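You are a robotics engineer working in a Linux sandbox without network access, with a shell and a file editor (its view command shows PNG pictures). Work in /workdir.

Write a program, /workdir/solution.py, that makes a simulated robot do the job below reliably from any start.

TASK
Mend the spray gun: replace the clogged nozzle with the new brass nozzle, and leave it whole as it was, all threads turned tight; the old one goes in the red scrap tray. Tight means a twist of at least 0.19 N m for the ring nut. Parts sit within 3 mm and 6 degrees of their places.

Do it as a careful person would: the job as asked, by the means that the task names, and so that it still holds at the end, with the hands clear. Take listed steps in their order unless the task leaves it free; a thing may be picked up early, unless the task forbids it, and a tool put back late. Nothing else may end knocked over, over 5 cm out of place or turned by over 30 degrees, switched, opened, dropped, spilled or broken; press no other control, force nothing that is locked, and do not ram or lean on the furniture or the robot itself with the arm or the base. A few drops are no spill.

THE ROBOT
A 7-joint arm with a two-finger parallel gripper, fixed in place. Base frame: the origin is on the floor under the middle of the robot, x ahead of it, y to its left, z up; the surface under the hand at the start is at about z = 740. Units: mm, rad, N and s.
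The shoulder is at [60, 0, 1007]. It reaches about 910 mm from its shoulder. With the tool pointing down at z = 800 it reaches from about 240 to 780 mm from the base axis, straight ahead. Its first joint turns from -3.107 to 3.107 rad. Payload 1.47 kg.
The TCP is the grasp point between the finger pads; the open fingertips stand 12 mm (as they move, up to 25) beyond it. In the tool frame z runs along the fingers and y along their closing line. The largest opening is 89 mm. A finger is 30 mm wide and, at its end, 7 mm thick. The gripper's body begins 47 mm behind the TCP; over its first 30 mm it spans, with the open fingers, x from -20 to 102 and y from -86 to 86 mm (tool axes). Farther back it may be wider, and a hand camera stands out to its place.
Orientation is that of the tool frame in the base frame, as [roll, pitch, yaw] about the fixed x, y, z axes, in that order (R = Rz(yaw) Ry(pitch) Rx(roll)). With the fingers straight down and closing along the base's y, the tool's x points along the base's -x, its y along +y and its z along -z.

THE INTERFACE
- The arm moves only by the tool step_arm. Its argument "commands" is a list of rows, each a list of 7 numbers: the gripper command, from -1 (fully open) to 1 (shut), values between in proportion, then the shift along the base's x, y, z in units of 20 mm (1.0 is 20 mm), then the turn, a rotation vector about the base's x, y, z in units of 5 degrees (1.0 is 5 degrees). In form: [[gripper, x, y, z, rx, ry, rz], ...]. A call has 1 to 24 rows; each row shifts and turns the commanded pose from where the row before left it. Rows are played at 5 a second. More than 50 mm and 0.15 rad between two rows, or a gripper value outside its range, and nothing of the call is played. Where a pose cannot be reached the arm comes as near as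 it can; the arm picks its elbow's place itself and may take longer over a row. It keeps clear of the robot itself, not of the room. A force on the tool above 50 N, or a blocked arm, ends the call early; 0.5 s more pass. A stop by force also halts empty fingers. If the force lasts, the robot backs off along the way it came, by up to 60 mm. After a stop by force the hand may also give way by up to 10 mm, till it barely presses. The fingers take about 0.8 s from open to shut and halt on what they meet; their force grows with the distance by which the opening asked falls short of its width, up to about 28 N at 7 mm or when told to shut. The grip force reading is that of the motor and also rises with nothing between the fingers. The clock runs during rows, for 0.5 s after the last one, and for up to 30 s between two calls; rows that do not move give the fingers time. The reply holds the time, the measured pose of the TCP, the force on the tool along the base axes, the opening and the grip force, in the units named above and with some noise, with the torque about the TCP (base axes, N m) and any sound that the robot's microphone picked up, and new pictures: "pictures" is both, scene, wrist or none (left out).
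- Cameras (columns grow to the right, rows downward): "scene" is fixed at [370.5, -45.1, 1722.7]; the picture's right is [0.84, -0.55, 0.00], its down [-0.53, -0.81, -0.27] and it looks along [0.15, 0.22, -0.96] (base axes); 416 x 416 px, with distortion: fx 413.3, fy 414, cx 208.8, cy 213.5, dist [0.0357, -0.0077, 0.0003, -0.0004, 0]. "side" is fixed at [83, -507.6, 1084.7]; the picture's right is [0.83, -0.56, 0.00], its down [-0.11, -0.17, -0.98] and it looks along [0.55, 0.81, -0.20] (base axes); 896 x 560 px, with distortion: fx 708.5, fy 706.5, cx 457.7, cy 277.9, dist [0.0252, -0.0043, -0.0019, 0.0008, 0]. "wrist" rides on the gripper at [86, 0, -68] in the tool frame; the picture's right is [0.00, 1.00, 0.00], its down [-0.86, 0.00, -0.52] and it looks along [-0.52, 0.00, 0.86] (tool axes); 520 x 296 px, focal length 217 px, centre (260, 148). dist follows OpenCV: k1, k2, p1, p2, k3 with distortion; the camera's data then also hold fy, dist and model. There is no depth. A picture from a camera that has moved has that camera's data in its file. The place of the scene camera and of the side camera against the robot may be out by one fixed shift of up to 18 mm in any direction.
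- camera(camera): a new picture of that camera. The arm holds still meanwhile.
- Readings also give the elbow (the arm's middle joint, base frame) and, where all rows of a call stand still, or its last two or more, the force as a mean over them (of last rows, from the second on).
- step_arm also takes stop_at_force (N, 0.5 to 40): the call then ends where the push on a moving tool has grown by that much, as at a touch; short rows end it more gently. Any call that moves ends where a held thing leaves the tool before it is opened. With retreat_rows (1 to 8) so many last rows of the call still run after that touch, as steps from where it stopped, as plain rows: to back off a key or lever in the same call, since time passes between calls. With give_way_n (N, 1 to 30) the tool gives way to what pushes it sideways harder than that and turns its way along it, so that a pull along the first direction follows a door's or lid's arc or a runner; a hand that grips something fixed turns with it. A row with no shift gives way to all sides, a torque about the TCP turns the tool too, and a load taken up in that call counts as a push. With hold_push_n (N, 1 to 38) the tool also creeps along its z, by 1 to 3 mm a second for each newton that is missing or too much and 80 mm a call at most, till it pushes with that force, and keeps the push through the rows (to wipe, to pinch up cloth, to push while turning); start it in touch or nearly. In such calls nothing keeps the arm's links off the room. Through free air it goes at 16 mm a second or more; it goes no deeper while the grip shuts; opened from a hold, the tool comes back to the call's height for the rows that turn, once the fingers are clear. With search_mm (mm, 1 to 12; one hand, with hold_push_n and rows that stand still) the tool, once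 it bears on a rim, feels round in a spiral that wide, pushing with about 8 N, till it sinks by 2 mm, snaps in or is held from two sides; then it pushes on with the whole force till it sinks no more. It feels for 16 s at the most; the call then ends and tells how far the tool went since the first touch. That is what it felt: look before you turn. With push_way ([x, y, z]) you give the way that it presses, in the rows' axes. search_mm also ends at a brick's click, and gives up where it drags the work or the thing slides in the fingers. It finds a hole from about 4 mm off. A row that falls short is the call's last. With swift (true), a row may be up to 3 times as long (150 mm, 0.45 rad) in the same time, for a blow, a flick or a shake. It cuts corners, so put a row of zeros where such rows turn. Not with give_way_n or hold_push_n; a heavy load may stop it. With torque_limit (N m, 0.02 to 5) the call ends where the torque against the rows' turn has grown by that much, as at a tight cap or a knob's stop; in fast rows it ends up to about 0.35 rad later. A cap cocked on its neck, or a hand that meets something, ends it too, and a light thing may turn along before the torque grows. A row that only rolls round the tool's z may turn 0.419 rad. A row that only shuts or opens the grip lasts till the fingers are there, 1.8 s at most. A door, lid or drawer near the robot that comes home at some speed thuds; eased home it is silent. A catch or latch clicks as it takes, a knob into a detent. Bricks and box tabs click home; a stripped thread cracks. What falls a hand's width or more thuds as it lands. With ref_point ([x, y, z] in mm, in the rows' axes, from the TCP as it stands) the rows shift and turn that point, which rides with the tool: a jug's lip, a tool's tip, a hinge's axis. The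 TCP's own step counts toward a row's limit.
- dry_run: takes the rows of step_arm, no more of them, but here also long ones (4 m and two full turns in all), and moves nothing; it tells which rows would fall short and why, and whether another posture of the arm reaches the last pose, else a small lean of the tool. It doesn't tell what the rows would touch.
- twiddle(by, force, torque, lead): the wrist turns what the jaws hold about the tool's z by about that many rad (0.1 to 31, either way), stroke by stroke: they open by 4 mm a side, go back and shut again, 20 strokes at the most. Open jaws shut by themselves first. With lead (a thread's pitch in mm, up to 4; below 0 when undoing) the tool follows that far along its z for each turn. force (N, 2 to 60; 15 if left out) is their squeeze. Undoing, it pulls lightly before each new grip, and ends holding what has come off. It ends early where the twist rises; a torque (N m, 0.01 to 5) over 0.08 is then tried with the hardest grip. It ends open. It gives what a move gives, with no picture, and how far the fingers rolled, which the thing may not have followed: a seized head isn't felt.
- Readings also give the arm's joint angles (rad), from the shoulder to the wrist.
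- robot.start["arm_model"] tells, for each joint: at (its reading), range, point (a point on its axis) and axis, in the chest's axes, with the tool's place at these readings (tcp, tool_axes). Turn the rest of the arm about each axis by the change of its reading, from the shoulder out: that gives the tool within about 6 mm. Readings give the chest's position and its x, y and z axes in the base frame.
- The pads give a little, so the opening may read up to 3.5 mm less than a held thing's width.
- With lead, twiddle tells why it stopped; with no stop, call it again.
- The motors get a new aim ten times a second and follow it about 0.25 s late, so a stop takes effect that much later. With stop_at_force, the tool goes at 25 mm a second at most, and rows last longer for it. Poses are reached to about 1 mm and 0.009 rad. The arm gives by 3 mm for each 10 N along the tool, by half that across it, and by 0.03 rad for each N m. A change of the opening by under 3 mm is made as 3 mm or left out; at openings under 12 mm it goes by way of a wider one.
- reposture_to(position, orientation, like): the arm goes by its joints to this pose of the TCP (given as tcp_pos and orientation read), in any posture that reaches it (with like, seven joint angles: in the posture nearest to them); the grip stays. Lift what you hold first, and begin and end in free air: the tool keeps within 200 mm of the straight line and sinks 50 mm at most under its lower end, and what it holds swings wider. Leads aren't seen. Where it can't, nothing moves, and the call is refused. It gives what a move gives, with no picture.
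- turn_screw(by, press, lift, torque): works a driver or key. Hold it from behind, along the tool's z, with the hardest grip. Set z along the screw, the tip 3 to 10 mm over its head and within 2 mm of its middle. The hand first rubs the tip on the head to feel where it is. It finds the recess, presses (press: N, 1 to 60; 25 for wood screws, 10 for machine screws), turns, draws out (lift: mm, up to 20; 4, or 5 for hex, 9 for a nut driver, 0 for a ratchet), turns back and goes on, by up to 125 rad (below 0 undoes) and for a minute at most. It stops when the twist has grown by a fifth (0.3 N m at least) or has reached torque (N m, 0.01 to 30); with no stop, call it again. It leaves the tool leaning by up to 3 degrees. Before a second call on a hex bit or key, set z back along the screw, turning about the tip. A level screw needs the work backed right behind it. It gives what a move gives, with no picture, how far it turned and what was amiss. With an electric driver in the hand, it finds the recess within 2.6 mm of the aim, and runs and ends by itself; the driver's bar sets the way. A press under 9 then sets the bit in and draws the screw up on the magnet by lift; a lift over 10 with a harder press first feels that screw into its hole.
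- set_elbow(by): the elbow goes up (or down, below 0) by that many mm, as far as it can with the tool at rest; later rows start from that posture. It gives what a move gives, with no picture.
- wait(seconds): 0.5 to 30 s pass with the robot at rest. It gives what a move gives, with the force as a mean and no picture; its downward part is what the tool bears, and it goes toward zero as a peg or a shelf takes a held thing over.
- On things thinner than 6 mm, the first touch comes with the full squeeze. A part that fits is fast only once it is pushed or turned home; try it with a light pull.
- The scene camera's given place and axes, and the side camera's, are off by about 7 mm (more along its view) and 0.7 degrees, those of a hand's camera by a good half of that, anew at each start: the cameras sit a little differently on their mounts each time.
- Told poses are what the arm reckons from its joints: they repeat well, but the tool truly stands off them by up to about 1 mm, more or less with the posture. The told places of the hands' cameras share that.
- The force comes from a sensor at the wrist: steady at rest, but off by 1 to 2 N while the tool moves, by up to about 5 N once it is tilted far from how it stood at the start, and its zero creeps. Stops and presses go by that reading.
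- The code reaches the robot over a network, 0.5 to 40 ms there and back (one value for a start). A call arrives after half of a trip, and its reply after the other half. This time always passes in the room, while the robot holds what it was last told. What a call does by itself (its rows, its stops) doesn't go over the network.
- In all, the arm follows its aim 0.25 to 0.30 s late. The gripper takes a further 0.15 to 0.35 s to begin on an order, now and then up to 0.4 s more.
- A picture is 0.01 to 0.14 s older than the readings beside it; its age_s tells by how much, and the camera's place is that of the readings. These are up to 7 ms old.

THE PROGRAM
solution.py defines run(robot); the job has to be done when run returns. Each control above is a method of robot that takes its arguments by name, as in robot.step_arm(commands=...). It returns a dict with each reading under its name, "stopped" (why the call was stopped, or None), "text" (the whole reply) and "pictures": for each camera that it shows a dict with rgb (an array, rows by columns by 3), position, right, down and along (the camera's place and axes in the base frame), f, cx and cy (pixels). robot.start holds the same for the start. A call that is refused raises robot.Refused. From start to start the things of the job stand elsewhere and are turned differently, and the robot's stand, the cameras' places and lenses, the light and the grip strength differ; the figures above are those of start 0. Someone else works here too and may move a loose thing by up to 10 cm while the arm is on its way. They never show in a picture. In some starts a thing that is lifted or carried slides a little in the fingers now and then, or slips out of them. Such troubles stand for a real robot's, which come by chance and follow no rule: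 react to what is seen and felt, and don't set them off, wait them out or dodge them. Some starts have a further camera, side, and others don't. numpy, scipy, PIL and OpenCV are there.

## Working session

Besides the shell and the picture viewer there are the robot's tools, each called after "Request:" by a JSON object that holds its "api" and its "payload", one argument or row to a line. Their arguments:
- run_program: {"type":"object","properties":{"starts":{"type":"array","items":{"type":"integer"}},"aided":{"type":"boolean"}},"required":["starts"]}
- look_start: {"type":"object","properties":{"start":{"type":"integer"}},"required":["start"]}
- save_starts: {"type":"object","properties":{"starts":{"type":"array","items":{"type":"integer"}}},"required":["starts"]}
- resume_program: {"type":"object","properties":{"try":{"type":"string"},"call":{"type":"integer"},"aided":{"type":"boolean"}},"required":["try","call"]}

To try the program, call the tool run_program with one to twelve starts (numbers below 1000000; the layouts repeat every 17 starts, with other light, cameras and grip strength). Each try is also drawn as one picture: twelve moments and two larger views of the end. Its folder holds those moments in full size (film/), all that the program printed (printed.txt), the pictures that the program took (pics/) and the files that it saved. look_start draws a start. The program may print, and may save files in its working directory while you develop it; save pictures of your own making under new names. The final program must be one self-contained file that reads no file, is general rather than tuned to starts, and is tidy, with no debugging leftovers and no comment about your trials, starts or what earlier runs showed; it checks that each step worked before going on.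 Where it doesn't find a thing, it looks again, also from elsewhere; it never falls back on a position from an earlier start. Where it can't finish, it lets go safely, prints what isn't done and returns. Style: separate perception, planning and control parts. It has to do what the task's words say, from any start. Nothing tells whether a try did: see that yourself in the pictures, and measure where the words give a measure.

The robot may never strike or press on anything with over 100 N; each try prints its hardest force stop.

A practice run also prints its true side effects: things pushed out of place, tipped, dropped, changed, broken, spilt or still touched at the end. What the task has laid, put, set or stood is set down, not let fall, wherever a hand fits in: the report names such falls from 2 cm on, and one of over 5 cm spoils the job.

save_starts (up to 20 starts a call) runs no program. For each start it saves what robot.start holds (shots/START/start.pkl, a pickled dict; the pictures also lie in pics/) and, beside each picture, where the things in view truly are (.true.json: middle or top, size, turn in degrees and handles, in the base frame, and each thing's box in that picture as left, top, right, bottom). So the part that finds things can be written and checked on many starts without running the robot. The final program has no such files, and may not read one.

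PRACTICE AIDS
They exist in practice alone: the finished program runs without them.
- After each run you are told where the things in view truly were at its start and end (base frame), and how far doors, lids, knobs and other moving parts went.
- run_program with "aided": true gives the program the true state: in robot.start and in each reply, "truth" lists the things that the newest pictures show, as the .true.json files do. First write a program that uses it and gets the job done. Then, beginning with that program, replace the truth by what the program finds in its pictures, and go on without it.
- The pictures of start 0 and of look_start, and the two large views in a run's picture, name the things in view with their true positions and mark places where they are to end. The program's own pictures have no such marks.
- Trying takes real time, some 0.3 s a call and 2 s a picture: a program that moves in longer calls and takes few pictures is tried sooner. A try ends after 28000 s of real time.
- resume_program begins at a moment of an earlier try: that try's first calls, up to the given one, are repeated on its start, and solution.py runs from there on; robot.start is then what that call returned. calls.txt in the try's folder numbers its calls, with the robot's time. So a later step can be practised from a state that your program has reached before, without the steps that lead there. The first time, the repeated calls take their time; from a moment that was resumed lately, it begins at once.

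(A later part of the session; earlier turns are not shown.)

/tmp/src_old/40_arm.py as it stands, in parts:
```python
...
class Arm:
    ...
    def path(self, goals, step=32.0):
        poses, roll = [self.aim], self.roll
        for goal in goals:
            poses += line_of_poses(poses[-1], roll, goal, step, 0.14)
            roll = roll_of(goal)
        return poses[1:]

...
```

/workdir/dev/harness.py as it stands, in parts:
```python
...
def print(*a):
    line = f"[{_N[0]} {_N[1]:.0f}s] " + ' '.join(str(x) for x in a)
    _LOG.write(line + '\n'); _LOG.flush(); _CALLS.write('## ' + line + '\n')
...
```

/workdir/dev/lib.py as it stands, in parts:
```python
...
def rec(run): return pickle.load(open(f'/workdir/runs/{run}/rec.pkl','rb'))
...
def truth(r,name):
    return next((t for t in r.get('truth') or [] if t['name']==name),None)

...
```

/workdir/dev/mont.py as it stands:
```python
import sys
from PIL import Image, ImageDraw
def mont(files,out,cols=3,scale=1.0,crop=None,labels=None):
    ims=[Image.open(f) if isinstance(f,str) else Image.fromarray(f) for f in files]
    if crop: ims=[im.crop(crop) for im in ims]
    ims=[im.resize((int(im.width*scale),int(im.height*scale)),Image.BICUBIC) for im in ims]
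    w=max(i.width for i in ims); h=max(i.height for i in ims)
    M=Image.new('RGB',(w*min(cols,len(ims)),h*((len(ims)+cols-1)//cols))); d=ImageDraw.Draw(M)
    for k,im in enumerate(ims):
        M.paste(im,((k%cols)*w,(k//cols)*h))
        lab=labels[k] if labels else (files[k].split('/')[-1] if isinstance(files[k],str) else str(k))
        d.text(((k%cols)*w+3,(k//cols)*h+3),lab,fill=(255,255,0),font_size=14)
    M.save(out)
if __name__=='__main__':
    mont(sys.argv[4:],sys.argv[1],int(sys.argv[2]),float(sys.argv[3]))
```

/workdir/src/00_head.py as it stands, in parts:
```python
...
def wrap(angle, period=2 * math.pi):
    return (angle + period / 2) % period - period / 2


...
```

```bash
cd /workdir && cat src/30_plan.py src/23_find.py
```

```text
# ============================================================================
# Planning
# ============================================================================

ROLL_LIMIT = 2.25     # of the camera's side, from the outward direction
WRIST = 247.0         # the wrist's distance behind the TCP
HOVER = 50.0          # the hand looks from this far behind a grasp
HEAD_HOVER = 232.0    # the TCP's height above the bench when it is over the gun's head
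OPENING = 14.0        # how much wider than a part the jaws open
LEAN_SEEN = 0.06      # a smaller lean of a part is within the error of the pictures


@dataclass
class Grasp:
    tool: Pose
    width: float              # of the part between the jaws
    kind: str = "axial"       # or "turning" or "moving"
    cost: float = 0.0         # how much less it is liked than the best
    extra: float = OPENING    # how much wider the jaws open

    @property
    def opening(self):
        return self.width + self.extra


@dataclass
class Load:
    """A part in the jaws, with its pose in the tool frame."""
    part: Part
    pose: Pose
    grasp: Grasp


def roll_of(tool):
    return wrap(yaw_and_tilt(tool.R)[0] - azimuth(tool.p))


def hand_at(point, roll, tilt=0.0):
    return Pose(np.array(point, float), tool_axes(azimuth(point) + roll, tilt))


def backed_off(tool, by):
    return tool.shifted(-by * tool.axis)


def overreach(tool):
    """By how much a pose lies beyond the arm's reach, judged by the place of the wrist."""
    wrist = backed_off(tool, WRIST).p - SHOULDER
    return math.hypot(math.hypot(*wrist[:2]) - 76 * max(-tool.axis[2], 0), wrist[2]) - 645


def is_reachable(tool, spare=0.0):
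    """Whether the arm gets to a pose, with so many mm to spare at its wrist."""
    slant = math.pi - tool.lean
    return (overreach(tool) < 5 - spare and radius_of(backed_off(tool, WRIST).p) > 200 + 70 * slant + spare
            and abs(roll_of(tool)) < ROLL_LIMIT - 0.4 * slant - spare / 100)


def within_reach(tool):
    """The pose, drawn in towards the robot as far as the arm's reach asks."""
    for _ in range(400):
        if overreach(tool) < -2:
            break
        tool = tool.shifted(-heading(azimuth(tool.p)))
    return tool


def line_of_poses(start, start_roll, goal, step, swing):
    """Poses along a straight line; the hand turns the way round that its wrist allows."""
    sweep = azimuth(goal.p) + roll_of(goal) - azimuth(start.p) - start_roll
    rest = rotvec_of(turn(-sweep * UP) @ goal.R @ start.R.T)
    count = math.ceil(max(np.linalg.norm(goal.p - start.p) / step, (abs(sweep) + np.linalg.norm(rest)) / swing, 1))
    return [Pose(start.p + share * (goal.p - start.p), turn(share * sweep * UP) @ turn(share * rest) @ start.R)
            for share in np.arange(1, count + 1) / count]


def way_across(start, start_roll, goal):
    """Poses within reach from `start` to `goal`.  A leaning hand comes upright to turn, lest the wrist flip over."""
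    ends = [start, goal]
    if abs(roll_of(goal) - start_roll) > 0.4:
        ends[1:1] = [within_reach(hand_at(end.p, roll_of(end))) for end in ends if end.lean < math.pi - 0.3]
    rolls = [start_roll, *map(roll_of, ends[1:])]
    return [within_reach(pose) for first, roll, second in zip(ends, rolls, ends[1:])
            for pose in line_of_poses(first, roll, second, 30, 0.13)]


def survey_poses(centre, level, side):
    """Five views of the bench around `centre`, from different places and with the hand turned differently."""
    out = azimuth(centre)
    middle = at_height(SHOULDER + np.clip(radius_of(centre) - 50, 380, 520) * heading(out), level + 330)
    return [hand_at(middle + side * aside * heading(out + math.pi / 2), side * roll, math.radians(tilt))
            for aside, roll, tilt in ((80, 2.25, 20), (0, 1.2, -10), (0, 0, 25), (0, -1.2, -10), (-80, -2.25, 20))]


def righted(axes):
    """The axes after the shortest turn that brings their z upright."""
    return turn(unit(np.cross(axes[:, 2], UP)) * math.acos(np.clip(axes[2, 2], -1, 1))) @ axes


def axial_grasps(part, pose):
    """Grasps from above along the axis of an upright part: the ones with which it goes on the gun."""
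    axis = pose.axis if pose.lean > LEAN_SEEN else UP
    lean = turn(np.cross(UP, axis))
    return [Grasp(Pose(part.middle(pose) + (part.hold + higher - part.height / 2) * axis, lean @ tool_axes(yaw)),
                  part.width, cost=2 * higher)
            for higher in (0, 2.5) for yaw in np.arange(36) * math.pi / 18]


def fingertip_corners(tool, width):
    return tool.apply([(x, 0, fingertip_reach(width)) for x in (-15, 15)])


def turning_grasps(part, pose):
    """Grasps from which a quarter turn about the closing line stands a lying part up, or lays a flipped one down.

    The hand leans over the side of the part that is to come up, so that it clears the bench before and after.
    """
    lying, grasps = is_lying(pose), []
    more = (pose.lean - math.pi / 2) / 2 if lying else 0.0
    for side in [bearing(pose.axis)] if lying else np.arange(12) * math.pi / 6:
        for axes in (tool_axes(side, -math.radians(33) - more), tool_axes(side + math.pi, math.radians(57) + more)):
            tool = backed_off(Pose(part.middle(pose), axes), fingertip_reach(part.width) - 10)
            tool = tool.shifted(max(part.lowest(pose) + 1.3 - fingertip_corners(tool, part.width)[:, 2].min(), 0) * UP)
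            short = part.foot_room - pose.undo(fingertip_corners(tool, part.width))[:, 2].min()
            grasps.append(Grasp(tool.shifted(max(short, 0) * lying * heading(side)), part.width, "turning"))
    return grasps


def quarter_turned(axes, tool):
    """A part's axes after the quarter turn that goes with a turning grasp."""
    if abs(axes[2, 2]) < 0.7:
        return righted(axes)
    return turn(unit(np.cross(UP, tool.axis)) * math.pi / 2) @ axes


def moving_grasps(part, pose):
    """Grasps of all kinds with a level closing line, good enough to carry a part to a better place."""
    along, grasps = bearing(pose.axis), []
    lines = [(yaw, part.width) for yaw in ([along] if is_lying(pose) else np.arange(6) * math.pi / 6)]
    lines += [(along + math.pi / 2, part.height)] if is_lying(pose) and part is not CAP else []
    for (yaw, width), half, tilt, aside, depth in itertools.product(
            lines, (0, math.pi), (0, -20, 20, -36, 36, 55), (0, -5, 5, -10, 10), (9, 6.5, 4)):
        axes = tool_axes(yaw + half, math.radians(tilt))
        tool = Pose(part.middle(pose) - axes @ (aside, 0, fingertip_reach(width) - depth), axes)
        corners = fingertip_corners(tool, width)
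        on_flange = part is CAP and pose.undo(corners)[:, 2].min() < part.foot_room
        if corners[:, 2].min() > part.lowest(pose) + 1.3 and not on_flange:
            cost = 12 + 0.4 * abs(aside) + 0.3 * (9 - depth) ** 2 + abs(tilt) / 8 + 6 * (width != part.width)
            grasps.append(Grasp(tool, width, "moving", cost))
    return grasps


@functools.lru_cache(maxsize=None)
def hand_points(width):
    """Points on the outside of the hand and wrist (tool frame), and the room that each should have."""
    tip = fingertip_reach(width)
    finger = [(x, side * (width / 2 + out), tip - back) for x in np.linspace(-15, 15, 7) for side in (-1, 1)
              for out, back in ((0, 0), (4, 0), (8, 0), (13, 15), (20, 32))]
    body = [(x, side * (width / 2 + out), z) for x in (-12, 12) for side in (-1, 1)
            for out, z in ((28, -30), (46, -52), (36, -72))]
    body += [(x * thick, y, z) for thick, z in ((26, -45), (31, -75), (36, -110), (40, -150))
             for x in (-1, 1) for y in (-50, -25, 0, 25, 50)]
    body += [(x, y, z) for x, z in ((-57, -80), (-57, -118), (72, -72), (97, -56), (113, -87)) for y in (-25, 0, 25)]
    body += [55 * heading(angle) + z * UP for angle in np.arange(8) * math.pi / 4 for z in (-180, -215, -250, -290)]
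    return np.array(finger + body, float), np.array([0.0] * len(finger) + [6.0] * len(body))


def forearm_points(tool):
    """Points on the underside of the forearm, which rises from the wrist towards the robot."""
    wrist = backed_off(tool, WRIST).p
    out, across = heading(azimuth(wrist)), heading(azimuth(wrist) + math.pi / 2)
    return np.array([wrist - back * out + aside * across + (0.4 * back - 75) * UP
                     for back in (50, 100, 150) for aside in (-50, 0, 50)])


def wrist_gap(tool, post):
    """The room between the top of an upright post and the wrist's housing, which may stand out to any side."""
    wrist = backed_off(tool, WRIST).p
    sag = 76 * max(tool.axis @ heading(azimuth(wrist)), 0)
    return max(flat_distance(wrist, post) - 170, wrist[2] - sag - 48 - post[2])


class Site:
    """What stands where on the bench, and the choice of grasps, free spots and routes among it."""

    def __init__(self):
        self.bench = Bench()
        self.gun = self.tray = self.board = None
        self.mounted = [OLD_NOZZLE, CAP, RING]
        self.loose = {}
        self.open_depth = None
        self.failed = []      # hand poses that didn't work

    @property
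    def level(self):
        return self.bench.level

    def things(self, without=None):
        """Models and poses of everything known."""
        things = [(GUN, self.gun), (AIR_INLET, self.gun), (TRAY_SHELL, self.tray), (BOARD, self.board)]
        things += [(part.model, part.on_gun(self.gun)) for part in self.mounted if part is not without]
        things += [(part.model, pose) for part, pose in self.loose.items() if part is not without]
        return [(model, pose) for model, pose in things if pose is not None]

    def gap(self, points, without=None):
        return np.min([model.gap(pose, points) for model, pose in self.things(without)], axis=0)

    def support(self, spot):
        """The height of whatever lies under a spot: the bench, the tray's floor, the board or the gun's plate."""
        heights = np.arange(0.5, 26.0)
        gaps = [model.gap(pose, at_height(spot, self.level) + heights[:, None] * UP)
                for model, pose in self.things() if model in (GUN, BOARD, TRAY_SHELL)]
        return self.level + heights[np.min(gaps, axis=0) < 0].max(initial=0.0)

    def unexplained(self, spots, part):
        """Leaves out the spots where something else is known to be, and puts last those in a loose part's shadow."""
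        def distance(spot):
            return min((other.model.gap(pose, spot + 12 * UP) for other, pose in self.loose.items()
                        if other is not part), default=math.inf)

        spots = [spot for spot in spots if AIR_INLET.gap(self.gun, spot + 42 * UP) > 15
                 and GUN.gap(self.gun, spot + 28 * UP) > 1 and distance(spot) > 5]
        return sorted(spots, key=lambda spot: -min(distance(spot), 40))

    def places_near(self, spot, part, views):
        """Groups of spots at which to try a part's model, nearest first.  The old nozzle has no telling colour."""
        spots = sorted(self.unexplained(part_spots(part, views, self.bench), part)[:4],
                       key=lambda near: flat_distance(near, spot))
        groups = [around(spot, 12, 2)] if part is OLD_NOZZLE else [[near] for near in spots]
        return [[at_height(near, z) for near in group for z in {self.level, self.support(near)}]
                for group in groups if flat_distance(group[0], spot) < 200]

    def has_place_for(self, part):
        """Whether a part could be on the gun's head, with no other part in its seat."""
        return all(other is part or other.seat != part.seat for other in self.mounted)

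    def is_on_head(self, pose):
        return pose.p[2] > self.level + HEAD_TOP - 30

    def handle_roll(self):
        """The roll that has the camera in line with the gun's handle."""
        return wrap(self.gun.yaw - azimuth(self.gun.p), math.pi)

    def is_seated(self, part, pose, degrees):
        """Whether a part is on its seat; the cap may be turned by so many degrees."""
        seat = part.on_gun(self.gun)
        return (flat_distance(pose.p, seat.p) < 3.0 and abs(pose.p[2] - seat.p[2]) < 2.5 and pose.lean < 0.09
                and (not part.keyed or abs(wrap(pose.yaw - seat.yaw, math.pi)) < math.radians(degrees)))

    def map_open_bench(self):
        """Marks the bench that is free of unknown things, such as the leaflet."""
        bench = self.bench
        known = self.gap(np.dstack([bench.chart.xy, np.full(bench.top.shape, self.level + 10)])) < 45
        self.open_depth = bench.chart.depth(~opened(~(bench.top & bench.wood | known), 4))

    def room(self, tool, width, without=None, load=None):
        """The hand's least distance from known things, and how far it reaches out over the unknown."""
        points, margins = hand_points(round(width))
        points, margins = np.vstack([tool.apply(points), forearm_points(tool)]), np.pad(margins, (0, 9), "edge")
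        height = points[:, 2] - self.level
        gap = min((self.gap(points, without) - margins).min(), height[margins > 0].min() + 8)
        gap = min(gap, wrist_gap(tool, self.gun.p + (CAP.seat + CAP.height) * UP))
        if load is not None:
            size = math.hypot(load.part.width, load.part.height) / 2
            gap = min(gap, self.gap(load.part.middle(tool * load.pose)[None])[0] - size)
        beyond = -self.bench.chart.value(self.open_depth, points) - 0.3 * height
        return gap, beyond[height < 290].max(initial=0.0)

    def merit(self, grasp, part, roll):
        """Higher for a surer grasp with more room, and with less turning from `roll`."""
        tool = grasp.tool
        if not is_reachable(tool) or any(np.linalg.norm(tool.p - other.p) < 5 and np.trace(tool.R.T @ other.R) > 2.9
                                         for other in self.failed):
            return -math.inf
        gap, overhang = self.room(tool, grasp.opening, part)
        if gap < 0.5:
            return -math.inf
        return 3 * min(gap, 4) + min(gap, 15) - 0.25 * overhang - abs(roll_of(tool) - roll) - grasp.cost

    def has_way_in(self, grasp, part):
        hover = backed_off(grasp.tool, HOVER)
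        way = [backed_off(grasp.tool, by) for by in (12, 30)] + [hover.shifted(by * UP) for by in range(0, 200, 30)]
        return all(self.room(tool, grasp.opening, part)[0] > 0.5 for tool in way)

    def ranked(self, grasps, part, roll):
        """The grasps that can be done, best first; where room is short the jaws open less."""
        grasps = grasps + [dataclasses.replace(grasp, cost=grasp.cost + 7, extra=OPENING / 2) for grasp in grasps]
        merits = np.array([self.merit(grasp, part, roll) for grasp in grasps])
        return (grasps[k] for k in np.argsort(-merits) if merits[k] > -math.inf and self.has_way_in(grasps[k], part))

    def grasp(self, part, pose, roll, to_fit):
        """The best grasp of a loose part, or None.  One that is `to_fit` on the gun has to come upright.

        The cap's turn is measured best with the camera in line with its horns.
        """
        direct = axial_grasps(part, pose) if is_upright(pose) else turning_grasps(part, pose) if to_fit else []
        for grasp in direct if part.keyed and to_fit and is_upright(pose) else ():
            grasp.cost += 12 * abs(math.sin(grasp.tool.yaw - pose.yaw))
            grasp.cost += 12 * (abs(roll_of(part.on_gun(self.gun) * pose.inverse() * grasp.tool)) > 1.9)
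        return next(self.ranked(direct + moving_grasps(part, pose), part, roll), None)

    def free_spots(self, near, clear):
        """Spots on the bench, nearest first, with bare wood for `clear` all round them."""
        chart = self.bench.chart
        spots = np.dstack([chart.xy, np.full(chart.xy.shape[:2], self.level)])[::5, ::5].reshape(-1, 3)
        spots = spots[(radius_of(spots) > 340) & (radius_of(spots) < 630) & (self.bench.inside(spots) > clear)]
        spots = spots[(chart.value(self.open_depth, spots) > clear) & (self.gap(spots + 10 * UP) > clear)]
        return spots[np.argsort(np.linalg.norm((spots - near)[:, :2], axis=1))]

    def set_downs(self, load, axes, spot, roll):
        """Ways, best first, to rest a held part on a spot, with these axes turned about the vertical."""
        tools = [load.part.resting(turn(yaw * UP) @ axes, spot) * load.pose.inverse()
                 for yaw in np.arange(12) * math.pi / 6]
        return self.ranked([Grasp(tool, load.grasp.width) for tool in tools], load.part, roll)

    def can_go_on(self, part, pose):
        """Whether a part at this pose is upright or can be stood up from there, with room to spare."""
        return is_upright(pose) or any(is_reachable(grasp.tool, 25) and self.merit(grasp, part, 0.0) > 20
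                                       and self.has_way_in(grasp, part) for grasp in turning_grasps(part, pose))

    def parking(self, load, axes, near, roll):
        """A way to set a held part down on a free spot, with room to go on with it from there."""
        part = load.part
        for clear in (85, 65, 45):
            for spot in self.free_spots(near, clear)[:30]:
                for way in itertools.islice(self.set_downs(load, axes, spot, roll), 4):
                    gap, overhang = self.room(way.tool, way.opening, part)
                    if gap > clear / 7 and overhang < 100 - clear and self.can_go_on(part, way.tool * load.pose):
                        return way
        raise Trouble(f"there is no free spot for the {part.name}")

    def seating(self, load, roll):
        """The hand pose that has the held part on its seat: turned by `roll`, or with the cap as it was before."""
        seat = load.part.on_gun(self.gun)
        tools = [Pose(seat.p, seat.R @ turn(yaw * UP)) * load.pose.inverse() for yaw in np.arange(180) * math.pi / 90]
        if load.part.keyed:
            return tools[0] if abs(roll_of(tools[0])) < 2.0 else tools[90]
        return min(tools, key=lambda tool: abs(roll_of(tool) - roll))

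    def route(self, start, start_roll, goal, width, load):
        """Up, across and down again, no higher than the things on the way ask for."""
        ceiling = max(self.level + 275, start.p[2], goal.p[2])
        for height in np.append(np.arange(max(start.p[2], goal.p[2]), ceiling, 25), ceiling):
            first, second = (within_reach(Pose(at_height(end.p, height), end.R)) for end in (start, goal))
            across = way_across(first, start_roll, second)
            rooms = np.array([self.room(tool, width, load=load) for tool in across[:-1] or [first]])
            if rooms[:, 0].min() > 10 and rooms[:, 1].max() < 25:
                break
        return [first, *across, goal]


SLIDING = freedom(shift=(8, 8, 0), swing=(0, 0, 0.1))
TUMBLING = freedom(shift=(6, 6, 4), swing=(0.06, 0.06, 0.3))


FOUND = 0.38   # the least support with which a loose part counts as found


def colour_map(views, chart, colour, z):
    """For each cell of the level z, the share of the views that see this colour there."""
    layers = np.array([chart.lay_out(view, [getattr(view.colours, colour) * view.clear, view.clear], z)
                       for view in views])
    return layers[:, 0].sum(0) / np.maximum(layers[:, 1].sum(0), 1)


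def likely_places(views, colour, z, footprint, size, turns=1, least=0.3):
    """Poses on the level z, best first, where a footprint is filled with a colour and its surroundings are not."""
    cell = 5.0 if size > 100 else 3.0
    chart = Chart(SHOULDER + (330, 0, 0), 1600, cell)
    seen = colour_map(views, chart, colour, z)
    steps = np.arange(-(size / 2 + 30) // cell, (size / 2 + 30) // cell + 1.5) * cell
    x, y = np.meshgrid(steps - steps.mean(), steps - steps.mean())
    yaws, scores = np.arange(turns) * math.pi / turns, []
    for yaw in yaws:
        inside = footprint(x * math.cos(yaw) + y * math.sin(yaw), y * math.cos(yaw) - x * math.sin(yaw))
        around = grown(inside, round(24 / cell)) & ~grown(inside, round(11 / cell))
        scores.append(cv2.filter2D(seen, -1, inside / inside.sum() - around / around.sum()))
    best = np.max(scores, axis=0) * (radius_of(chart.xy) > 200) * (radius_of(chart.xy) < 830)
    rows, columns = np.nonzero((best > least) & (best == ndimage.maximum_filter(best, round(size / cell))))
    return [Pose.upright(chart.points((column, row), z), yaws[np.argmax([score[row, column] for score in scores])])
            for row, column in sorted(zip(rows, columns), key=lambda place: -best[place])]


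def rectangle(block):
    return lambda x, y: (abs(x) < block.high[0]) & (abs(y) < block.high[1])


def good_fits(model, starts, views, ways, least=0.0, least_seen=0.0, **options):
    """The fits from several starting poses, best first, without the poor ones."""
    fits = [fit_model(model, start, views, ways, **options) for start in starts]
    return sorted((fit for fit in fits if fit.support >= least and fit.seen >= least_seen), key=lambda f: -f.support)


def best_fit(*arguments, **options):
    return next(iter(good_fits(*arguments, **options)), None)


def find_gun(views, level, least=0.3):
    places = likely_places(views, "green", level + 12, rectangle(PLATE), 250, turns=24, least=0.2)
    starts = [Pose.upright(at_height(place.p - PLATE.place.p[0] * heading(place.yaw + half), level), place.yaw + half)
              for place in places[:3] for half in (0, math.pi)]
    return best_fit(GUN, starts, views, SLIDING, least)


def find_tray(views, bench):
    places = likely_places(views, "red", bench.level + 14, rectangle(TRAY.solids[0]), 150, turns=18)
    return best_fit(TRAY, bench.keep(places, 100)[:3], views, SLIDING, 0.35)


def find_board(views, bench):
    """The spares board has the bench's colour, so it is found by its two holes."""
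    places = likely_places(views, "black", bench.level + 23, lambda x, y: np.hypot(abs(x) - 25, y) < 7, 66, turns=24)
    return best_fit(BOARD, bench.keep(places, 60)[:6], views, SLIDING, 0.38, reach=6)


def find_scrap(view, tray):
    """The spot in the red tray that has the old nozzle's colour and size, or None."""
    x, y = np.meshgrid(np.arange(-48, 49), np.arange(-39, 40))
    points = tray.apply(np.dstack([x, y, np.full(x.shape, 18)]))
    filled = ndimage.uniform_filter(sample(view.colours.beige * view.clear, view.project(points)), 17, mode="constant")
    dbg("scrap", round(float(filled.max()), 2))
    return at_height(points[filled > 0.9 * filled.max()].mean(0), tray.p[2]) if filled.max() > 0.55 else None


def part_spots(part, views, bench):
    """Spots on the bench, likeliest first, where there is something of a part's colour and size."""
    radius = 0.42 * part.width
    places = likely_places(views, part.colour, bench.level + 14, lambda x, y: np.hypot(x, y) < radius, 2.4 * radius)
    return sorted((place.p for place in bench.keep(places, 70)), key=lambda spot: bench.inside(spot) < 0)


def resting_axes(part):
    """The ways in which a part may come to rest: on its foot, upside down, and on its side."""
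    eighths = np.arange(8) * math.pi / 4
    spins = [turn(angle * UP) for angle in (eighths[:4] if part.keyed else [0.0])]
    ends = [np.eye(3)] + ([turn([0, math.pi, 0])] if part in (RING, CAP) else [])
    side = turn([0, math.radians(101 if part is CAP else 90), 0])
    return [axes @ spin for axes in ends + [turn(yaw * UP) @ side for yaw in eighths] for spin in spins]


def around(spot, step, rings=1):
    """A spot and more in rings round it, all about a step apart."""
    return [spot] + [spot + ring * step * heading(k * math.pi / 3 / ring)
                     for ring in range(1, rings + 1) for k in range(6 * ring)]


def scattered(pose, step):
    return [Pose(p, pose.R) for p in around(pose.p, step)]


def find_part(part, spots, views, screens):
    """Fits a loose part near the spots: roughly as it would rest there, then finely and free to lean on things."""
    options = dict(least_seen=0.35, screens=screens, pivot=part.height / 2)
    starts = [part.resting(axes, spot) for spot in spots for axes in resting_axes(part)]
    starts = [start for ways, count in ((freedom((6, 6, 0), (0, 0, 0.3)), 4), (TUMBLING, 3))
              for fit in good_fits(part.model, starts, views, ways, **options)[:count]
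              for start in scattered(fit.pose, 4)]
    fits = good_fits(part.model, starts, views, TUMBLING, FOUND, reach=4, **options)
    fit = next((fit for fit in fits if part.lowest(fit.pose) > min(spot[2] for spot in spots) - 6), None)
    return tell_ends(part, fit, views, screens) if fit and part is NEW_NOZZLE else fit


def tell_ends(nozzle, fit, views, screens):
    """The fit, or the nozzle end for end.  Standing, its tip shows the dark orifice; lying, its silhouette tells."""
    reverse = fit.pose * Pose(nozzle.height * UP, turn([0, math.pi, 0]))
    other = best_fit(nozzle.model, scattered(reverse, 3), views, TUMBLING, reach=4, screens=screens)
    if is_lying(fit.pose):
        return min(fit, other, key=lambda either: misfit(nozzle.model, either.pose, views, screens))
    tip = fit.pose.apply(around(nozzle.height * UP, 1.0, 2))
    return other if any(sample(view.colours.brass, view.project(tip)).min() > 0.5 for view in views) else fit


def find_again(part, pose, view, screens):
    """Fits a part where it is expected to lie."""
    ways = freedom((4, 4, 0), (0, 0, 0.15 if part.keyed or is_lying(pose) else 0))
    return best_fit(part.model, scattered(pose, 3), [view], ways, 0.25, reach=4, screens=screens, pivot=part.height / 2)


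def head_poses(part, gun):
    """The ways in which a part may come to rest on the gun's head, other than on its seat."""
    seat, face = part.on_gun(gun), gun.p + HEAD_TOP * UP
    if part in (CAP, RING):
        spins = [turn(k * math.pi / 4 * UP) for k in range(4 if part.keyed else 1)]
        poses = [Pose(seat.p + higher * UP, turn(lean) @ spin) for spin in spins for higher in (0, 12, 24, 34)
                 for lean in around(0 * UP, 0.25)[:7 if higher else 1]]
        hooked = [(turn(lean * np.cross(UP, heading(side))), face + 20 * heading(side) + higher * UP)
                  for side in np.arange(12) * math.pi / 6 for lean, higher in ((0.6, 28), (1.15, 20))]
        return poses + [Pose(middle - part.height / 2 * axes[:, 2], axes) for axes, middle in hooked if part is RING]
    return ([part.resting(axes, spot) for spot in around(face, 13) for axes in resting_axes(part)]
            + [part.resting(turn([0, math.pi, 0]), face - 7 * UP)])


def is_bare(gun, view):
    """Whether the face of the gun's head is smooth all round, with nothing on it."""
    colours = sample(view.colours.log, view.project(gun.apply(circle(14.5, HEAD_TOP, 1.2)[0])))
    return np.abs(colours - np.roll(colours, 3, axis=0)).max() < 0.22


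def find_on_head(part, gun, views, screens):
    """Fits a part on the gun's head.  Any pose but its seat has to fit clearly better."""
    if all(is_bare(gun, view) for view in views):
        return None
    spin, options = 0.2 * part.keyed, dict(least_seen=0.35, screens=screens, pivot=part.height / 2)
    seated = best_fit(part.model, [part.on_gun(gun)], views, freedom((3, 3, 4), (0.03, 0.03, spin)), 0.3, **options)
    least = seated.support + 0.04 if seated else 0.3
    ways = freedom((4, 4, 4), (0.1, 0.1, 0.3))
    return best_fit(part.model, head_poses(part, gun), views, ways, least, **options) or seated


def find_in_jaws(part, in_hand, view):
    """Fits an upright part in the jaws, down which it may have slid."""
    starts = [(view.tool * in_hand).shifted(-lower * UP) for lower in (0, 4, 8, 12)]
    ways = freedom(shift=(0.5, 0.7, 2), swing=(0, 0, 0.05 if part.keyed else 0), axes=view.tool.R)
    return best_fit(part.model, starts, [view], ways, 0.2, reach=6, pivot=part.height / 2)
```

```bash
cd /workdir && ls runs | tail -30 && ls runs/*024* | head -20 && cat dev/t_cap.py && cat dev/brief.sh && cat dev/harness.py
```

```text
020_start36
020_start37
020_start38
020_start39
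021_start40
021_start41
021_start42
021_start43
021_start44
021_start45
021_start46
021_start47
021_start48
021_start49
021_start50
021_start51
022_start0
023_start0
024_start52
024_start53
024_start54
024_start55
024_start56
024_start57
024_start58
024_start59
024_start60
024_start61
024_start62
024_start63
runs/024_start52:
calls.txt
film
film.png
log.txt
moves.txt
pics
printed.txt
rec.pkl
solution.py

runs/024_start53:
calls.txt
film
film.png
log.txt
moves.txt
pics
printed.txt
rec.pkl
import sys; sys.path.insert(0,'/workdir/dev')
from lib import *
R=rec(sys.argv[1]); last=None; g=None
for k,(n,kw,r) in enumerate(R):
    t=truth(r,'air cap'); g=truth(r,'plaster spray gun') or g
    if t:
        c=(round(wrap(t['yaw']-g['yaw'],360)),t['tilt'],round(t['centre'][2]/4))
        if c!=last and t['centre'][2]>905: print(k,c[:2],t['centre'],{a:b for a,b in kw.items() if a!='commands'},r.get('tcp_pos'),r.get('force'),r.get('width'),r['snap']['load'] and r['snap']['load'][0]) if k else 0
        last=c
#!/bin/sh
for d in /workdir/runs/$1_*; do echo "== ${d##*/}"; grep -E "DROP|putting|located|stopping|not done|mended|again|SETTLE|Error|SOUND|looking" $d/log.txt | grep -v "^\[2[0-9] .*located" | sed 's/; putting that right//' | cut -c1-130; done


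# ---- dev harness ----
import pickle as _pk, traceback as _tb, builtins as _bi, time as _time
np.set_printoptions(precision=1, suppress=True, linewidth=200, legacy='1.25')
_LOG = open('log.txt', 'w'); _CALLS = open('moves.txt', 'w'); _REC = []; _N = [0, 0.0]
def print(*a):
    line = f"[{_N[0]} {_N[1]:.0f}s] " + ' '.join(str(x) for x in a)
    _LOG.write(line + '\n'); _LOG.flush(); _CALLS.write('## ' + line + '\n')
dbg = print
_OLD = []
def replay(run, n): _OLD[:] = _pk.load(open(f'/workdir/runs/{run}/rec.pkl', 'rb'))[:n + 1]
_JOB = []; _jinit = Job.__init__
def _ji(self, robot): _JOB[:] = [self]; _jinit(self, robot)
Job.__init__ = _ji
def _snap():
    j = _JOB[0]; s = j.site; P = lambda q: q and (q.p, q.R)
    return dict(gun=P(s.gun), tray=P(s.tray), board=P(s.board), loose={k.name: P(v) for k, v in s.loose.items()}, mounted=[k.name for k in s.mounted], failed=[P(q) for q in s.failed],
                level=s.level, mount=P(j.arm.mount), top=s.bench.top, wood=s.bench.wood, top_depth=s.bench.top_depth, open_depth=s.open_depth, load=j.load and (j.load.part.name, P(j.load.pose), j.load.grasp.width, j.load.grasp.kind))
class _Proxy:
    def __init__(s, robot): s._r = robot; s.start = _OLD[0][2] if _OLD else robot.start; s.Refused = robot.Refused; _REC.append(('start', {}, dict(s.start)))
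    def __getattr__(s, name):
        def call(**kw):
            if _N[0] + 1 < len(_OLD):
                assert _OLD[_N[0] + 1][0] == name
                r = _OLD[_N[0] + 1][2]
                if 'commands' in kw and (np.shape(kw['commands']) != np.shape(_OLD[_N[0] + 1][1]['commands']) or np.abs(np.subtract(kw['commands'], _OLD[_N[0] + 1][1]['commands'])).max() > 1e-3): print('REPLAY DIFFERS')
            else: r = getattr(s._r, name)(**kw)
            _N[0] += 1; _N[1] = r.get('t', _N[1]); rec = dict(r); rec['snap'] = _snap(); _REC.append((name, kw, rec))
            opts = {k: v for k, v in kw.items() if k != 'commands'}
            T = ' | '.join(f"{t['name'][:5]} {t.get('centre')} y{t['yaw']} t{t.get('tilt')}" for t in (r.get('truth') or []) if t['name'][:4] in ('ring', 'air ', 'bras', 'clog'))
            snd = [l for l in r['text'].split('\n') if 'sound' in l]
            _CALLS.write(f"{_N[0]} {name} n{len(kw.get('commands', []))} {opts} t{r.get('t')} {r.get('tcp_pos')} {r.get('orientation')} F{r.get('force')} M{r.get('moment')} w{r.get('width')} j7 {(r.get('joint angles') or [0]*7)[6]} {(r['stopped'] or '')[:90]} {snd or ''} {T} {r['text'][:300] if name == 'dry_run' else ''}\n"); _CALLS.flush()
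            if snd: print('SOUND', snd)
            return r
        return call
_run = run
def run(robot):
    try: _run(_Proxy(robot))
    except BaseException: print(_tb.format_exc()); _bi.print('CRASH')
    finally:
        print('END cpu', round(_time.process_time()))
        _pk.dump(_REC, open('rec.pkl', 'wb'))
```

```bash
cd /workdir && for s in 52 53 54 55 56 57 58 59 60 61 62 63; do echo "== $s"; grep -E "hold ring|set on ring|search|screw" runs/024_start$s/log.txt | grep -v unscrew | head -8 | cut -c1-200; done
```

```text
== 52
[223 488s] hold ring nut [ 0.3 -0.2 24.4] (array([-0.3, -0.2, 22.5]), 0.0, 0.32)
[225 494s] set on ring nut True [0.5 0.4 1.7] [-0.5  1.1 -0.7]
[226 494s] hold ring nut [-0.3 -0.2 22.5] (array([-1. , -0.2, 23.4]), 0.0, 0.33)
[228 499s] screw [ 456.3 -492.1  916.9] [2.4 0.5 0.1] -0.01 4.01 None
[234 511s] screw [ 455.5 -492.1  914.9] [ 1.6 -2.3  0.4] 0.03 8.01 None
[239 521s] screw [ 455.6 -491.9  912.7] [ 0.  -0.4  0.3] -0.02 12.01 None
[243 530s] screw [ 455.2 -491.8  911.5] [ 0.  -0.6  0.8] 0.04 16.01 None
[249 544s] screw [ 455.5 -491.9  909.2] [ 0.2 -0.1  0.1] -0.01 20.01 None
== 53
[141 287s] hold ring nut [ 0.3  0.  23.6] (array([ 0.5,  0.1, 24.2]), 0.0, 0.41)
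[143 293s] set on ring nut True [ 0.4 -0.1 -1.1] [0.8 0.5 1.3]
[144 293s] hold ring nut [ 0.5  0.1 24.2] (array([ 0.1,  0.2, 24.4]), 0.0, 0.31)
[145 298s] screw [562.7 445.4 913.5] [0.4 0.  0.5] 0.0 4.01 None
[149 307s] screw [562.6 445.2 912.1] [1.4 0.8 0.8] -0.01 8.01 None
[153 318s] screw [562.5 445.5 910.3] [0.2 0.2 1.3] -0.02 12.01 None
[157 329s] screw [562.5 445.4 908.3] [-0.3  0.   0.8] -0.02 16.01 None
[162 341s] screw [562.7 445.3 906.6] [0.8 0.4 0.5] -0.03 20.01 None
== 54
[160 337s] hold ring nut [-0.   0.1 23.3] (array([ 1.2, -0.9, 24.2]), 0.0, 0.41)
[163 343s] set on ring nut True [ 0.8 -0.2  7.2] [ 0.1 -0.5 -0.3]
[164 361s] search [-0.   0.5 -1.3] [-1.6 -0.9  4.3] None
[165 362s] hold ring nut [ 1.2 -0.9 24.2] (array([-0.1, -0.9, 23.8]), 0.0, 0.34)
[167 366s] screw [510.8 170.1 913. ] [ 0.1 -1.5  4.5] 0.04 4.0 None
[172 376s] screw [510.6 169.7 911.3] [ 1.6 -2.1  3. ] 0.03 8.0 None
[177 386s] screw [510.8 170.1 910. ] [1.5 0.3 1.4] 0.04 12.0 None
[183 396s] screw [510.8 170.5 908.6] [-1.3  1.5  2.8] 0.02 16.0 None
== 55
[139 288s] hold ring nut [ 0.1  0.  23.7] (array([-1.2, -0.5, 23.9]), 0.0, 0.4)
[141 294s] set on ring nut True [ 0.7  0.  -1. ] [0.3 0.  1. ]
[142 294s] hold ring nut [-1.2 -0.5 23.9] (array([-1.5, -0.8, 24.2]), 0.0, 0.29)
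[144 299s] screw [415.5 401.  914.2] [0.1 0.3 1. ] 0.0 4.0 None
[148 308s] screw [415.6 400.8 911.5] [ 0.  -2.3  0.9] 0.02 8.0 None
[153 317s] screw [415.4 400.9 910.9] [-0.5  0.   3.1] 0.03 12.0 None
[158 327s] screw [415.4 401.3 910. ] [-0.5  0.   2.9] 0.03 16.0 None
[164 341s] screw [415.4 401.2 908.7] [0.3 0.8 0.9] -0.02 20.0 None
== 56
[136 282s] search [-1.9  0.5 -0.4] [ 0.1 -0.4  1.4] stopped in row 2: it sank and bears again, or is held from two sides; the commanded pose is now the measured one
[169 355s] hold ring nut [ 0.3 -0.  23. ] (array([ 1.2,  0.5, 23.4]), 0.0, 0.39)
[171 361s] set on ring nut True [ 0.  -0.4 -1. ] [ 0.  -0.4  1. ]
[172 362s] hold ring nut [ 1.2  0.5 23.4] (array([ 1.3,  0.8, 22.9]), 0.0, 0.32)
[173 366s] screw [ 536.5 -168.3  913.6] [1.1 2.  0.1] 0.03 4.0 None
[178 376s] screw [ 536.2 -168.6  911.8] [-0.7  0.6  0.6] -0.03 8.0 None
[182 385s] screw [ 536.5 -168.7  910. ] [0.  1.1 0.6] 0.0 12.0 None
[187 394s] screw [ 536.1 -168.8  908.4] [-0.7  0.4  0.7] -0.02 16.0 None
== 57
[172 398s] hold ring nut [-0.1  0.  24.1] (array([-0.3,  0.4, 24.7]), 0.0, 0.44)
[174 404s] set on ring nut True [ 0.8 -0.4 -2. ] [ 0.2 -0.2  0.6]
[175 404s] hold ring nut [-0.3  0.4 24.7] (array([-0.7,  0.5, 24.9]), 0.0, 0.32)
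[176 408s] screw [661.9 264.5 914.1] [-0.2 -0.6  0.2] 0.02 4.01 None
[180 417s] screw [662.  264.2 911.9] [ 0.8 -2.3  0.2] -0.01 8.01 None
[185 428s] screw [662.  264.9 910.5] [-1.8  2.3  0.5] 0.05 12.01 None
[190 438s] screw [662.  264.  908.9] [ 1.6 -2.3  0.5] -0.01 16.01 None
[196 452s] screw [661.9 264.6 906.9] [-0.7 -0.4  0.8] 0.04 20.01 None
== 58
[109 221s] search [-2.2 -0.7 -0.6] [0.2 0.6 1. ] stopped in row 2: it sank and bears again, or is held from two sides; the commanded pose is now the measured one
[142 295s] hold ring nut [-0.1 -0.  23.6] (array([-0.4, -0.7, 23.7]), 0.0, 0.45)
[144 301s] set on ring nut True [ 0.1 -0.5 -1.4] [ 0.5 -0.2  0.5]
[145 302s] hold ring nut [-0.4 -0.7 23.7] (array([-0.9, -0.3, 23.8]), 0.0, 0.33)
[146 307s] screw [583.  202.7 914.3] [ 0.9 -2.6  0. ] -0.02 3.98 None
[151 317s] screw [582.8 202.6 912.8] [ 1.5 -1.8  0.5] 0.0 7.98 None
[156 327s] screw [583.  203.4 911.1] [0.6 0.6 2.8] 0.0 11.98 None
[161 337s] screw [583.1 203.  909.3] [0.4 0.3 0.6] -0.01 15.98 None
== 59
[149 317s] hold ring nut [-0.1  0.1 24.2] (array([ 0.4, -0.6, 23.5]), 0.0, 0.34)
[151 323s] set on ring nut True [ 0.  -0.1 -0.7] [ 0.  -0.2  0.9]
[152 323s] hold ring nut [ 0.4 -0.6 23.5] (array([ 0.1, -0.6, 23.7]), 0.0, 0.31)
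[153 328s] screw [ 613.7 -184.6  914. ] [ 0.1 -0.3  0.2] 0.05 4.0 None
[157 338s] screw [ 613.5 -184.5  912.3] [ 0.  -0.4  0.5] 0.03 8.0 None
[161 348s] screw [ 613.3 -184.6  909.9] [ 0.1 -0.3  0.3] 0.02 12.0 None
[165 358s] screw [ 613.4 -184.7  908.8] [ 0.3 -0.7  1.2] 0.0 16.0 None
[171 372s] screw [ 613.7 -184.6  906.7] [0.7 0.  3.6] 0.05 20.0 None
== 60
[229 511s] hold ring nut [ 0.   0.  24.1] (array([ 0.1,  0. , 25.1]), 0.0, 0.41)
[231 517s] set on ring nut True [ 0.3 -1.  -1.8] [-0.5 -1.9  1.1]
[232 518s] hold ring nut [ 0.1  0.  25.1] (array([-0.2, -0.2, 24.8]), 0.0, 0.32)
[234 522s] screw [636.1   3.7 915.1] [ 3.3 -2.2 -0.6] 0.05 4.0 None
[239 532s] screw [636.2   3.6 912.9] [-0.4 -2.2  1.5] 0.04 8.0 None
[244 544s] screw [636.3   3.9 911.2] [-0.2  0.3  0.6] 0.05 12.0 None
[248 554s] screw [636.4   3.8 909.4] [0.1 0.  0.6] 0.01 16.0 None
[253 569s] screw [636.3   3.8 907.4] [0.1 0.4 0.3] 0.04 20.0 None
== 61
[178 387s] search [-0.9 -0.6 -0.7] [0.1 0.2 0.8] stopped in row 2: it sank and bears again, or is held from two sides; the commanded pose is now the measured one
[208 473s] search [-2.  -1.1  4.9] [1.8 2.3 7.2] None
[227 515s] hold ring nut [ 0.1 -0.  24.3] (array([-1. ,  0.6, 24.7]), 0.0, 0.45)
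[230 522s] set on ring nut True [0.3 0.2 7.6] [ 0.2 -0.1  0.6]
[231 528s] search [-1.5  1.5  1.2] [ 0.2 -0.6  1.4] stopped in row 2: it sank and bears again, or is held from two sides; the commanded pose is now the measured one
[232 528s] hold ring nut [-1.   0.6 24.7] (array([-1.2,  0.6, 24.4]), 0.0, 0.41)
[233 532s] screw [476.5 195.3 919.8] [ 1.7 -0.6  3.9] 0.02 3.98 None
[239 543s] screw [477.2 191.8 916.8] [ 2.  -7.1  0.5] 0.02 7.98 None
== 62
[170 359s] hold ring nut [ 0.6 -0.  23.5] (array([ 1. , -0.7, 24.7]), 0.0, 0.41)
[172 365s] set on ring nut True [ 0.1 -0.2 -2. ] [0.4 0.1 0.2]
[173 366s] hold ring nut [ 1.  -0.7 24.7] (array([ 0.7, -0.3, 24.5]), 0.0, 0.34)
[174 370s] screw [723.  174.9 914.3] [ 1.4  2.5 -0.7] 0.05 3.99 None
[180 380s] screw [722.6 174.  912.5] [3.8 0.  0.1] 0.05 7.99 None
[186 391s] screw [722.7 174.7 910. ] [2.3 1.8 0. ] 0.05 11.99 None
[191 401s] screw [723.  174.  907.8] [0.1 0.  0.4] 0.0 15.99 None
[197 414s] screw [722.5 173.3 905.8] [3.3 0.3 0.2] 0.02 19.99 None
== 63
[151 308s] hold ring nut [-0.2 -0.  23.8] (array([-1. ,  0.7, 23.2]), 0.0, 0.38)
[153 314s] set on ring nut True [-0.1 -0.3 -1.1] [0.3 0.4 0.5]
[154 315s] hold ring nut [-1.   0.7 23.2] (array([-0.9,  0.8, 23.6]), 0.0, 0.33)
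[155 319s] screw [558.  186.9 915.3] [-1.9  0.3 -0.1] 0.04 4.0 None
[160 329s] screw [558.  186.2 914. ] [-0.2 -1.6  3.3] 0.02 8.0 None
[165 340s] screw [558.  186.2 913.2] [-1.1  1.3  2.8] 0.04 12.0 None
[171 350s] screw [557.8 185.9 911.6] [ 0.  -2.7  3.2] 0.02 16.0 None
[177 364s] screw [557.9 185.8 910.3] [-2.4 -2.7  2. ] -0.02 20.0 None
```

```bash
cd /workdir && cat > dev/t_ring.py <<'E'
import sys; sys.path.insert(0,'/workdir/dev')
from lib import *
R=rec(sys.argv[1]); lo,hi=int(sys.argv[2]),int(sys.argv[3]); g=None
for k,(n,kw,r) in enumerate(R):
    g=truth(r,'plaster spray gun') or g
    if lo<=k<=hi:
        c=truth(r,'air cap'); t=truth(r,'ring nut'); z=truth(r,'brass')
        sg=r['snap']['gun'][0]
        f=lambda t: t and (np.round(np.array(t['centre'])-[sg[0],sg[1],0],1).tolist(), round(wrap(t['yaw']-g['yaw'],360),1), t['tilt'])
        print(k,len(kw.get('commands',[])),{a:b for a,b in kw.items() if a!='commands'},np.round(np.array(r['tcp_pos'])-[sg[0],sg[1],0],1),r['force'],r['width'],'cap',f(c),'ring',f(t),'nz',f(z))
E
python3 dev/t_ring.py 024_start52 222 236; echo; python3 dev/t_ring.py 024_start54 159 172; echo; python3 dev/t_ring.py 024_start61 226 240
```

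```text
222 14 {} [  0.3   0.6 971.9] [0.2, 0.1, -0.3] 55.2 cap ([-0.7, -1.4, 914.0], 0.0, 0) ring ([-0.7, -0.4, 959.0], 141.0, 0) nz None
223 1 {'pictures': 'wrist'} [  0.1   0.4 972.4] [0.1, 0.1, -0.3] 55.2 cap ([-0.7, -1.4, 914.0], 0.0, 0) ring ([-0.7, -0.4, 960.0], 141.0, 0) nz None
224 1 {} [  0.1   1.2 972. ] [0.3, 0.2, -0.5] 55.2 cap ([-0.3, -1.0, 914.0], 0.0, 0) ring ([-0.3, -0.0, 960.0], 141.0, 2) nz None
225 21 {'stop_at_force': 3.0} [  0.6   1.3 918.3] [-0.4, 1.2, -1.0] 54.7 cap ([0.7, 1.0, 914.0], -1.0, 0) ring ([0.7, 1.0, 906.0], 140.0, 0) nz None
226 1 {'pictures': 'wrist'} [  0.4   1.1 919.5] [0.0, 0.3, -0.5] 54.7 cap ([0.7, -0.0, 914.0], -2.0, 0) ring ([0.7, -0.0, 907.0], 140.0, 0) nz None
227 1 {} [  0.4   1.1 919.4] [0.0, 0.3, -0.5] 54.7 cap ([0.7, -0.0, 914.0], -2.0, 0) ring ([0.7, -0.0, 907.0], 140.0, 0) nz None
228 14 {'torque_limit': 0.12} [  1.    0.9 916.9] [2.5, 0.6, -0.2] 54.4 cap ([0.7, 1.0, 914.0], -4.0, 0) ring ([-0.3, 1.0, 905.0], -93.0, 0) nz None
229 1 {} [  0.8   1.3 916.4] [1.4, 2.3, -0.1] 54.4 cap ([-0.3, 1.0, 914.0], -4.0, 0) ring ([-0.3, 1.0, 904.0], -93.0, 0) nz None
230 1 {} [  0.7   1.2 917.5] [0.3, 0.1, -0.1] 65.6 cap ([-0.3, 1.0, 914.0], -4.0, 0) ring ([-0.3, 1.0, 904.0], -93.0, 0) nz None
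231 10 {} [  0.6   1.6 916.8] [0.1, 0.0, 0.0] 65.6 cap ([-0.3, 1.0, 914.0], -4.0, 0) ring ([-0.3, 1.0, 904.0], -93.0, 0) nz None
232 1 {} [  0.1   1.8 916.9] [-1.7, 2.9, 0.8] 56.0 cap ([-0.3, 1.0, 914.0], -4.0, 0) ring ([-0.3, 1.0, 904.0], -93.0, 0) nz None
233 1 {} [  0.1   1.8 916.9] [0.0, 0.4, -0.1] 56.0 cap ([-0.3, 1.0, 914.0], -4.0, 0) ring ([-0.3, 1.0, 904.0], -93.0, 0) nz None
234 14 {'torque_limit': 0.12} [  0.2   0.9 914.9] [1.7, -2.2, 0.1] 56.0 cap ([-0.3, 1.0, 914.0], -4.0, 0) ring ([-0.3, 1.0, 902.0], 38.0, 0) nz None
235 1 {} [  0.2   0.9 914.9] [0.3, 0.1, 0.2] 56.0 cap ([-0.3, 1.0, 914.0], -4.0, 0) ring ([-0.3, 1.0, 902.0], 38.0, 0) nz None
236 1 {} [  0.2   0.8 914.9] [0.2, 0.1, 0.1] 64.8 cap ([-0.3, 1.0, 914.0], -4.0, 0) ring ([-0.3, 1.0, 902.0], 38.0, 0) nz None

159 4 {} [  0.2   0.7 971. ] [0.1, 0.3, -0.6] 55.2 cap ([1.3, -0.7, 914.0], -1.0, 0) ring ([-0.7, 1.3, 960.0], 89.0, 0) nz None
160 1 {'pictures': 'wrist'} [ -0.    0.5 970.9] [0.0, 0.4, -0.4] 55.2 cap ([1.3, -0.7, 914.0], -1.0, 0) ring ([-0.7, 1.3, 960.0], 89.0, 0) nz None
161 1 {} [  1.7  -0.4 970.9] [0.3, 0.2, -0.5] 55.2 cap ([1.5, -1.2, 914.0], -1.0, 0) ring ([0.5, 0.8, 960.0], 89.0, 0) nz None
162 20 {'stop_at_force': 3.0} [  1.9  -0.3 923.9] [-0.1, 0.3, 0.4] 55.2 cap ([1.5, -1.2, 914.0], 0.0, 0) ring ([0.5, 0.8, 913.0], 89.0, 1) nz None
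163 5 {'stop_at_force': 3.0} [  2.3  -0.3 923.6] [0.1, -0.1, -0.7] 55.2 cap ([0.5, -0.2, 914.0], -1.0, 0) ring ([1.5, 0.8, 912.0], 89.0, 2) nz None
164 2 {'hold_push_n': 5, 'search_mm': 6, 'push_way': [0, 0, -1]} [  1.5   0.4 915.1] [-1.6, -0.5, 3.9] 54.5 cap ([1.5, -0.2, 914.0], -5.0, 0) ring ([1.5, -0.2, 904.0], 86.0, 0) nz None
165 1 {'pictures': 'wrist'} [  1.5   0.4 915.1] [-1.6, -0.6, 4.1] 54.5 cap ([1.5, -0.2, 914.0], -5.0, 0) ring ([1.5, -0.2, 904.0], 86.0, 0) nz None
166 1 {} [  1.5   0.4 915.1] [-1.0, -1.6, 3.9] 54.5 cap ([1.5, -0.2, 914.0], -5.0, 0) ring ([1.5, -0.2, 904.0], 86.0, 0) nz None
167 14 {'torque_limit': 0.12} [  1.3  -0.1 913. ] [0.1, -1.1, 4.1] 54.5 cap ([1.5, -0.2, 914.0], -5.0, 0) ring ([1.5, -0.2, 902.0], -144.0, 0) nz None
168 1 {} [  1.3  -0.1 913. ] [1.1, 0.5, 0.5] 54.5 cap ([1.5, -0.2, 914.0], -5.0, 0) ring ([1.5, -0.2, 902.0], -144.0, 0) nz None
169 1 {} [  1.3  -0.2 913. ] [0.2, 0.1, -0.1] 65.5 cap ([1.5, -0.2, 914.0], -5.0, 0) ring ([1.5, -0.2, 902.0], -144.0, 0) nz None
170 10 {} [  0.9  -0.1 912.7] [-0.4, -0.2, -0.2] 65.5 cap ([1.5, -0.2, 914.0], -5.0, 0) ring ([1.5, -0.2, 902.0], -144.0, 0) nz None
171 1 {} [  1.1   0.2 913.1] [0.0, 0.1, 0.1] 55.9 cap ([1.5, -0.2, 914.0], -5.0, 0) ring ([1.5, -0.2, 902.0], -144.0, 0) nz None
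172 14 {'torque_limit': 0.12} [  1.1  -0.5 911.3] [1.6, -1.7, 2.6] 55.9 cap ([1.5, -0.2, 914.0], -5.0, 0) ring ([1.5, -0.2, 900.0], -13.0, 0) nz None

226 22 {} [  0.   -0.2 972.6] [-0.4, 0.0, -0.6] 55.6 cap ([-2.0, -1.6, 914.0], 1.0, 0) ring ([1.0, -0.6, 959.0], 74.0, 0) nz None
227 1 {'pictures': 'wrist'} [ -0.3   0.  972.2] [-0.5, 0.1, -0.6] 55.6 cap ([-2.0, -1.6, 914.0], 1.0, 0) ring ([0.0, -0.6, 959.0], 74.0, 0) nz None
228 1 {} [ -0.8   0.5 972.2] [-0.2, 0.2, -0.6] 55.6 cap ([-1.8, -1.8, 914.0], 1.0, 0) ring ([0.2, 0.2, 959.0], 74.0, 0) nz None
229 20 {'stop_at_force': 3.0} [ -1.    0.3 926.1] [-0.6, -0.2, 0.4] 55.6 cap ([-0.8, -1.8, 914.0], 1.0, 0) ring ([-0.8, -0.8, 913.0], 74.0, 0) nz None
230 5 {'stop_at_force': 3.0} [ -0.9   0.3 926.1] [-0.3, 0.0, 0.0] 55.6 cap ([-0.8, -1.8, 914.0], 1.0, 0) ring ([0.2, -0.8, 913.0], 74.0, 0) nz None
231 2 {'hold_push_n': 5, 'search_mm': 6, 'push_way': [0, 0, -1]} [ -2.7   1.6 919.7] [-0.3, -0.5, 0.8] 55.6 cap ([-1.8, 0.2, 914.0], 2.0, 1) ring ([-1.8, 1.2, 907.0], 74.0, 1) nz None
232 1 {'pictures': 'wrist'} [ -2.5   1.6 919.7] [-0.6, -0.4, 0.1] 55.6 cap ([-1.8, 0.2, 914.0], 2.0, 1) ring ([-1.8, 1.2, 907.0], 74.0, 1) nz None
233 14 {'torque_limit': 0.12} [ -1.3   0.5 919.8] [1.2, -0.5, 3.3] 55.6 cap ([-0.8, 1.2, 914.0], -146.0, 0) ring ([-0.8, 1.2, 907.0], -154.0, 0) nz None
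234 1 {} [ -1.4   0.4 919.8] [1.3, -1.4, 2.2] 55.6 cap ([-0.8, 0.2, 914.0], -146.0, 0) ring ([-0.8, 1.2, 907.0], -154.0, 0) nz None
235 1 {} [ -2.4   1.3 919. ] [-0.5, 0.0, -0.3] 65.6 cap ([-0.8, -1.8, 914.0], -143.0, 0) ring ([-0.8, -0.8, 904.0], -142.0, 0) nz None
236 10 {} [ -1.9   2.  919.2] [0.0, 0.2, -0.4] 65.6 cap ([-0.8, -1.8, 914.0], -143.0, 0) ring ([-0.8, -0.8, 904.0], -142.0, 0) nz None
237 1 {} [ -2.7   1.3 918.7] [-2.7, -2.1, 0.9] 54.3 cap ([-0.8, -1.8, 914.0], -143.0, 0) ring ([-0.8, -0.8, 904.0], -142.0, 0) nz None
238 1 {} [ -2.7   1.3 918.8] [-0.9, -0.3, -0.1] 54.3 cap ([-0.8, -1.8, 914.0], -143.0, 0) ring ([-0.8, -0.8, 904.0], -142.0, 0) nz None
239 14 {'torque_limit': 0.12} [ -0.6  -3.  916.8] [1.5, -7.0, -0.1] 54.3 cap ([-0.8, -1.8, 914.0], -143.0, 0) ring ([-0.8, -0.8, 902.0], -12.0, 0) nz None
240 1 {} [ -0.6  -3.1 916.7] [1.7, -3.6, -0.2] 54.3 cap ([-0.8, -1.8, 914.0], -143.0, 0) ring ([-0.8, -0.8, 902.0], -12.0, 0) nz None
```

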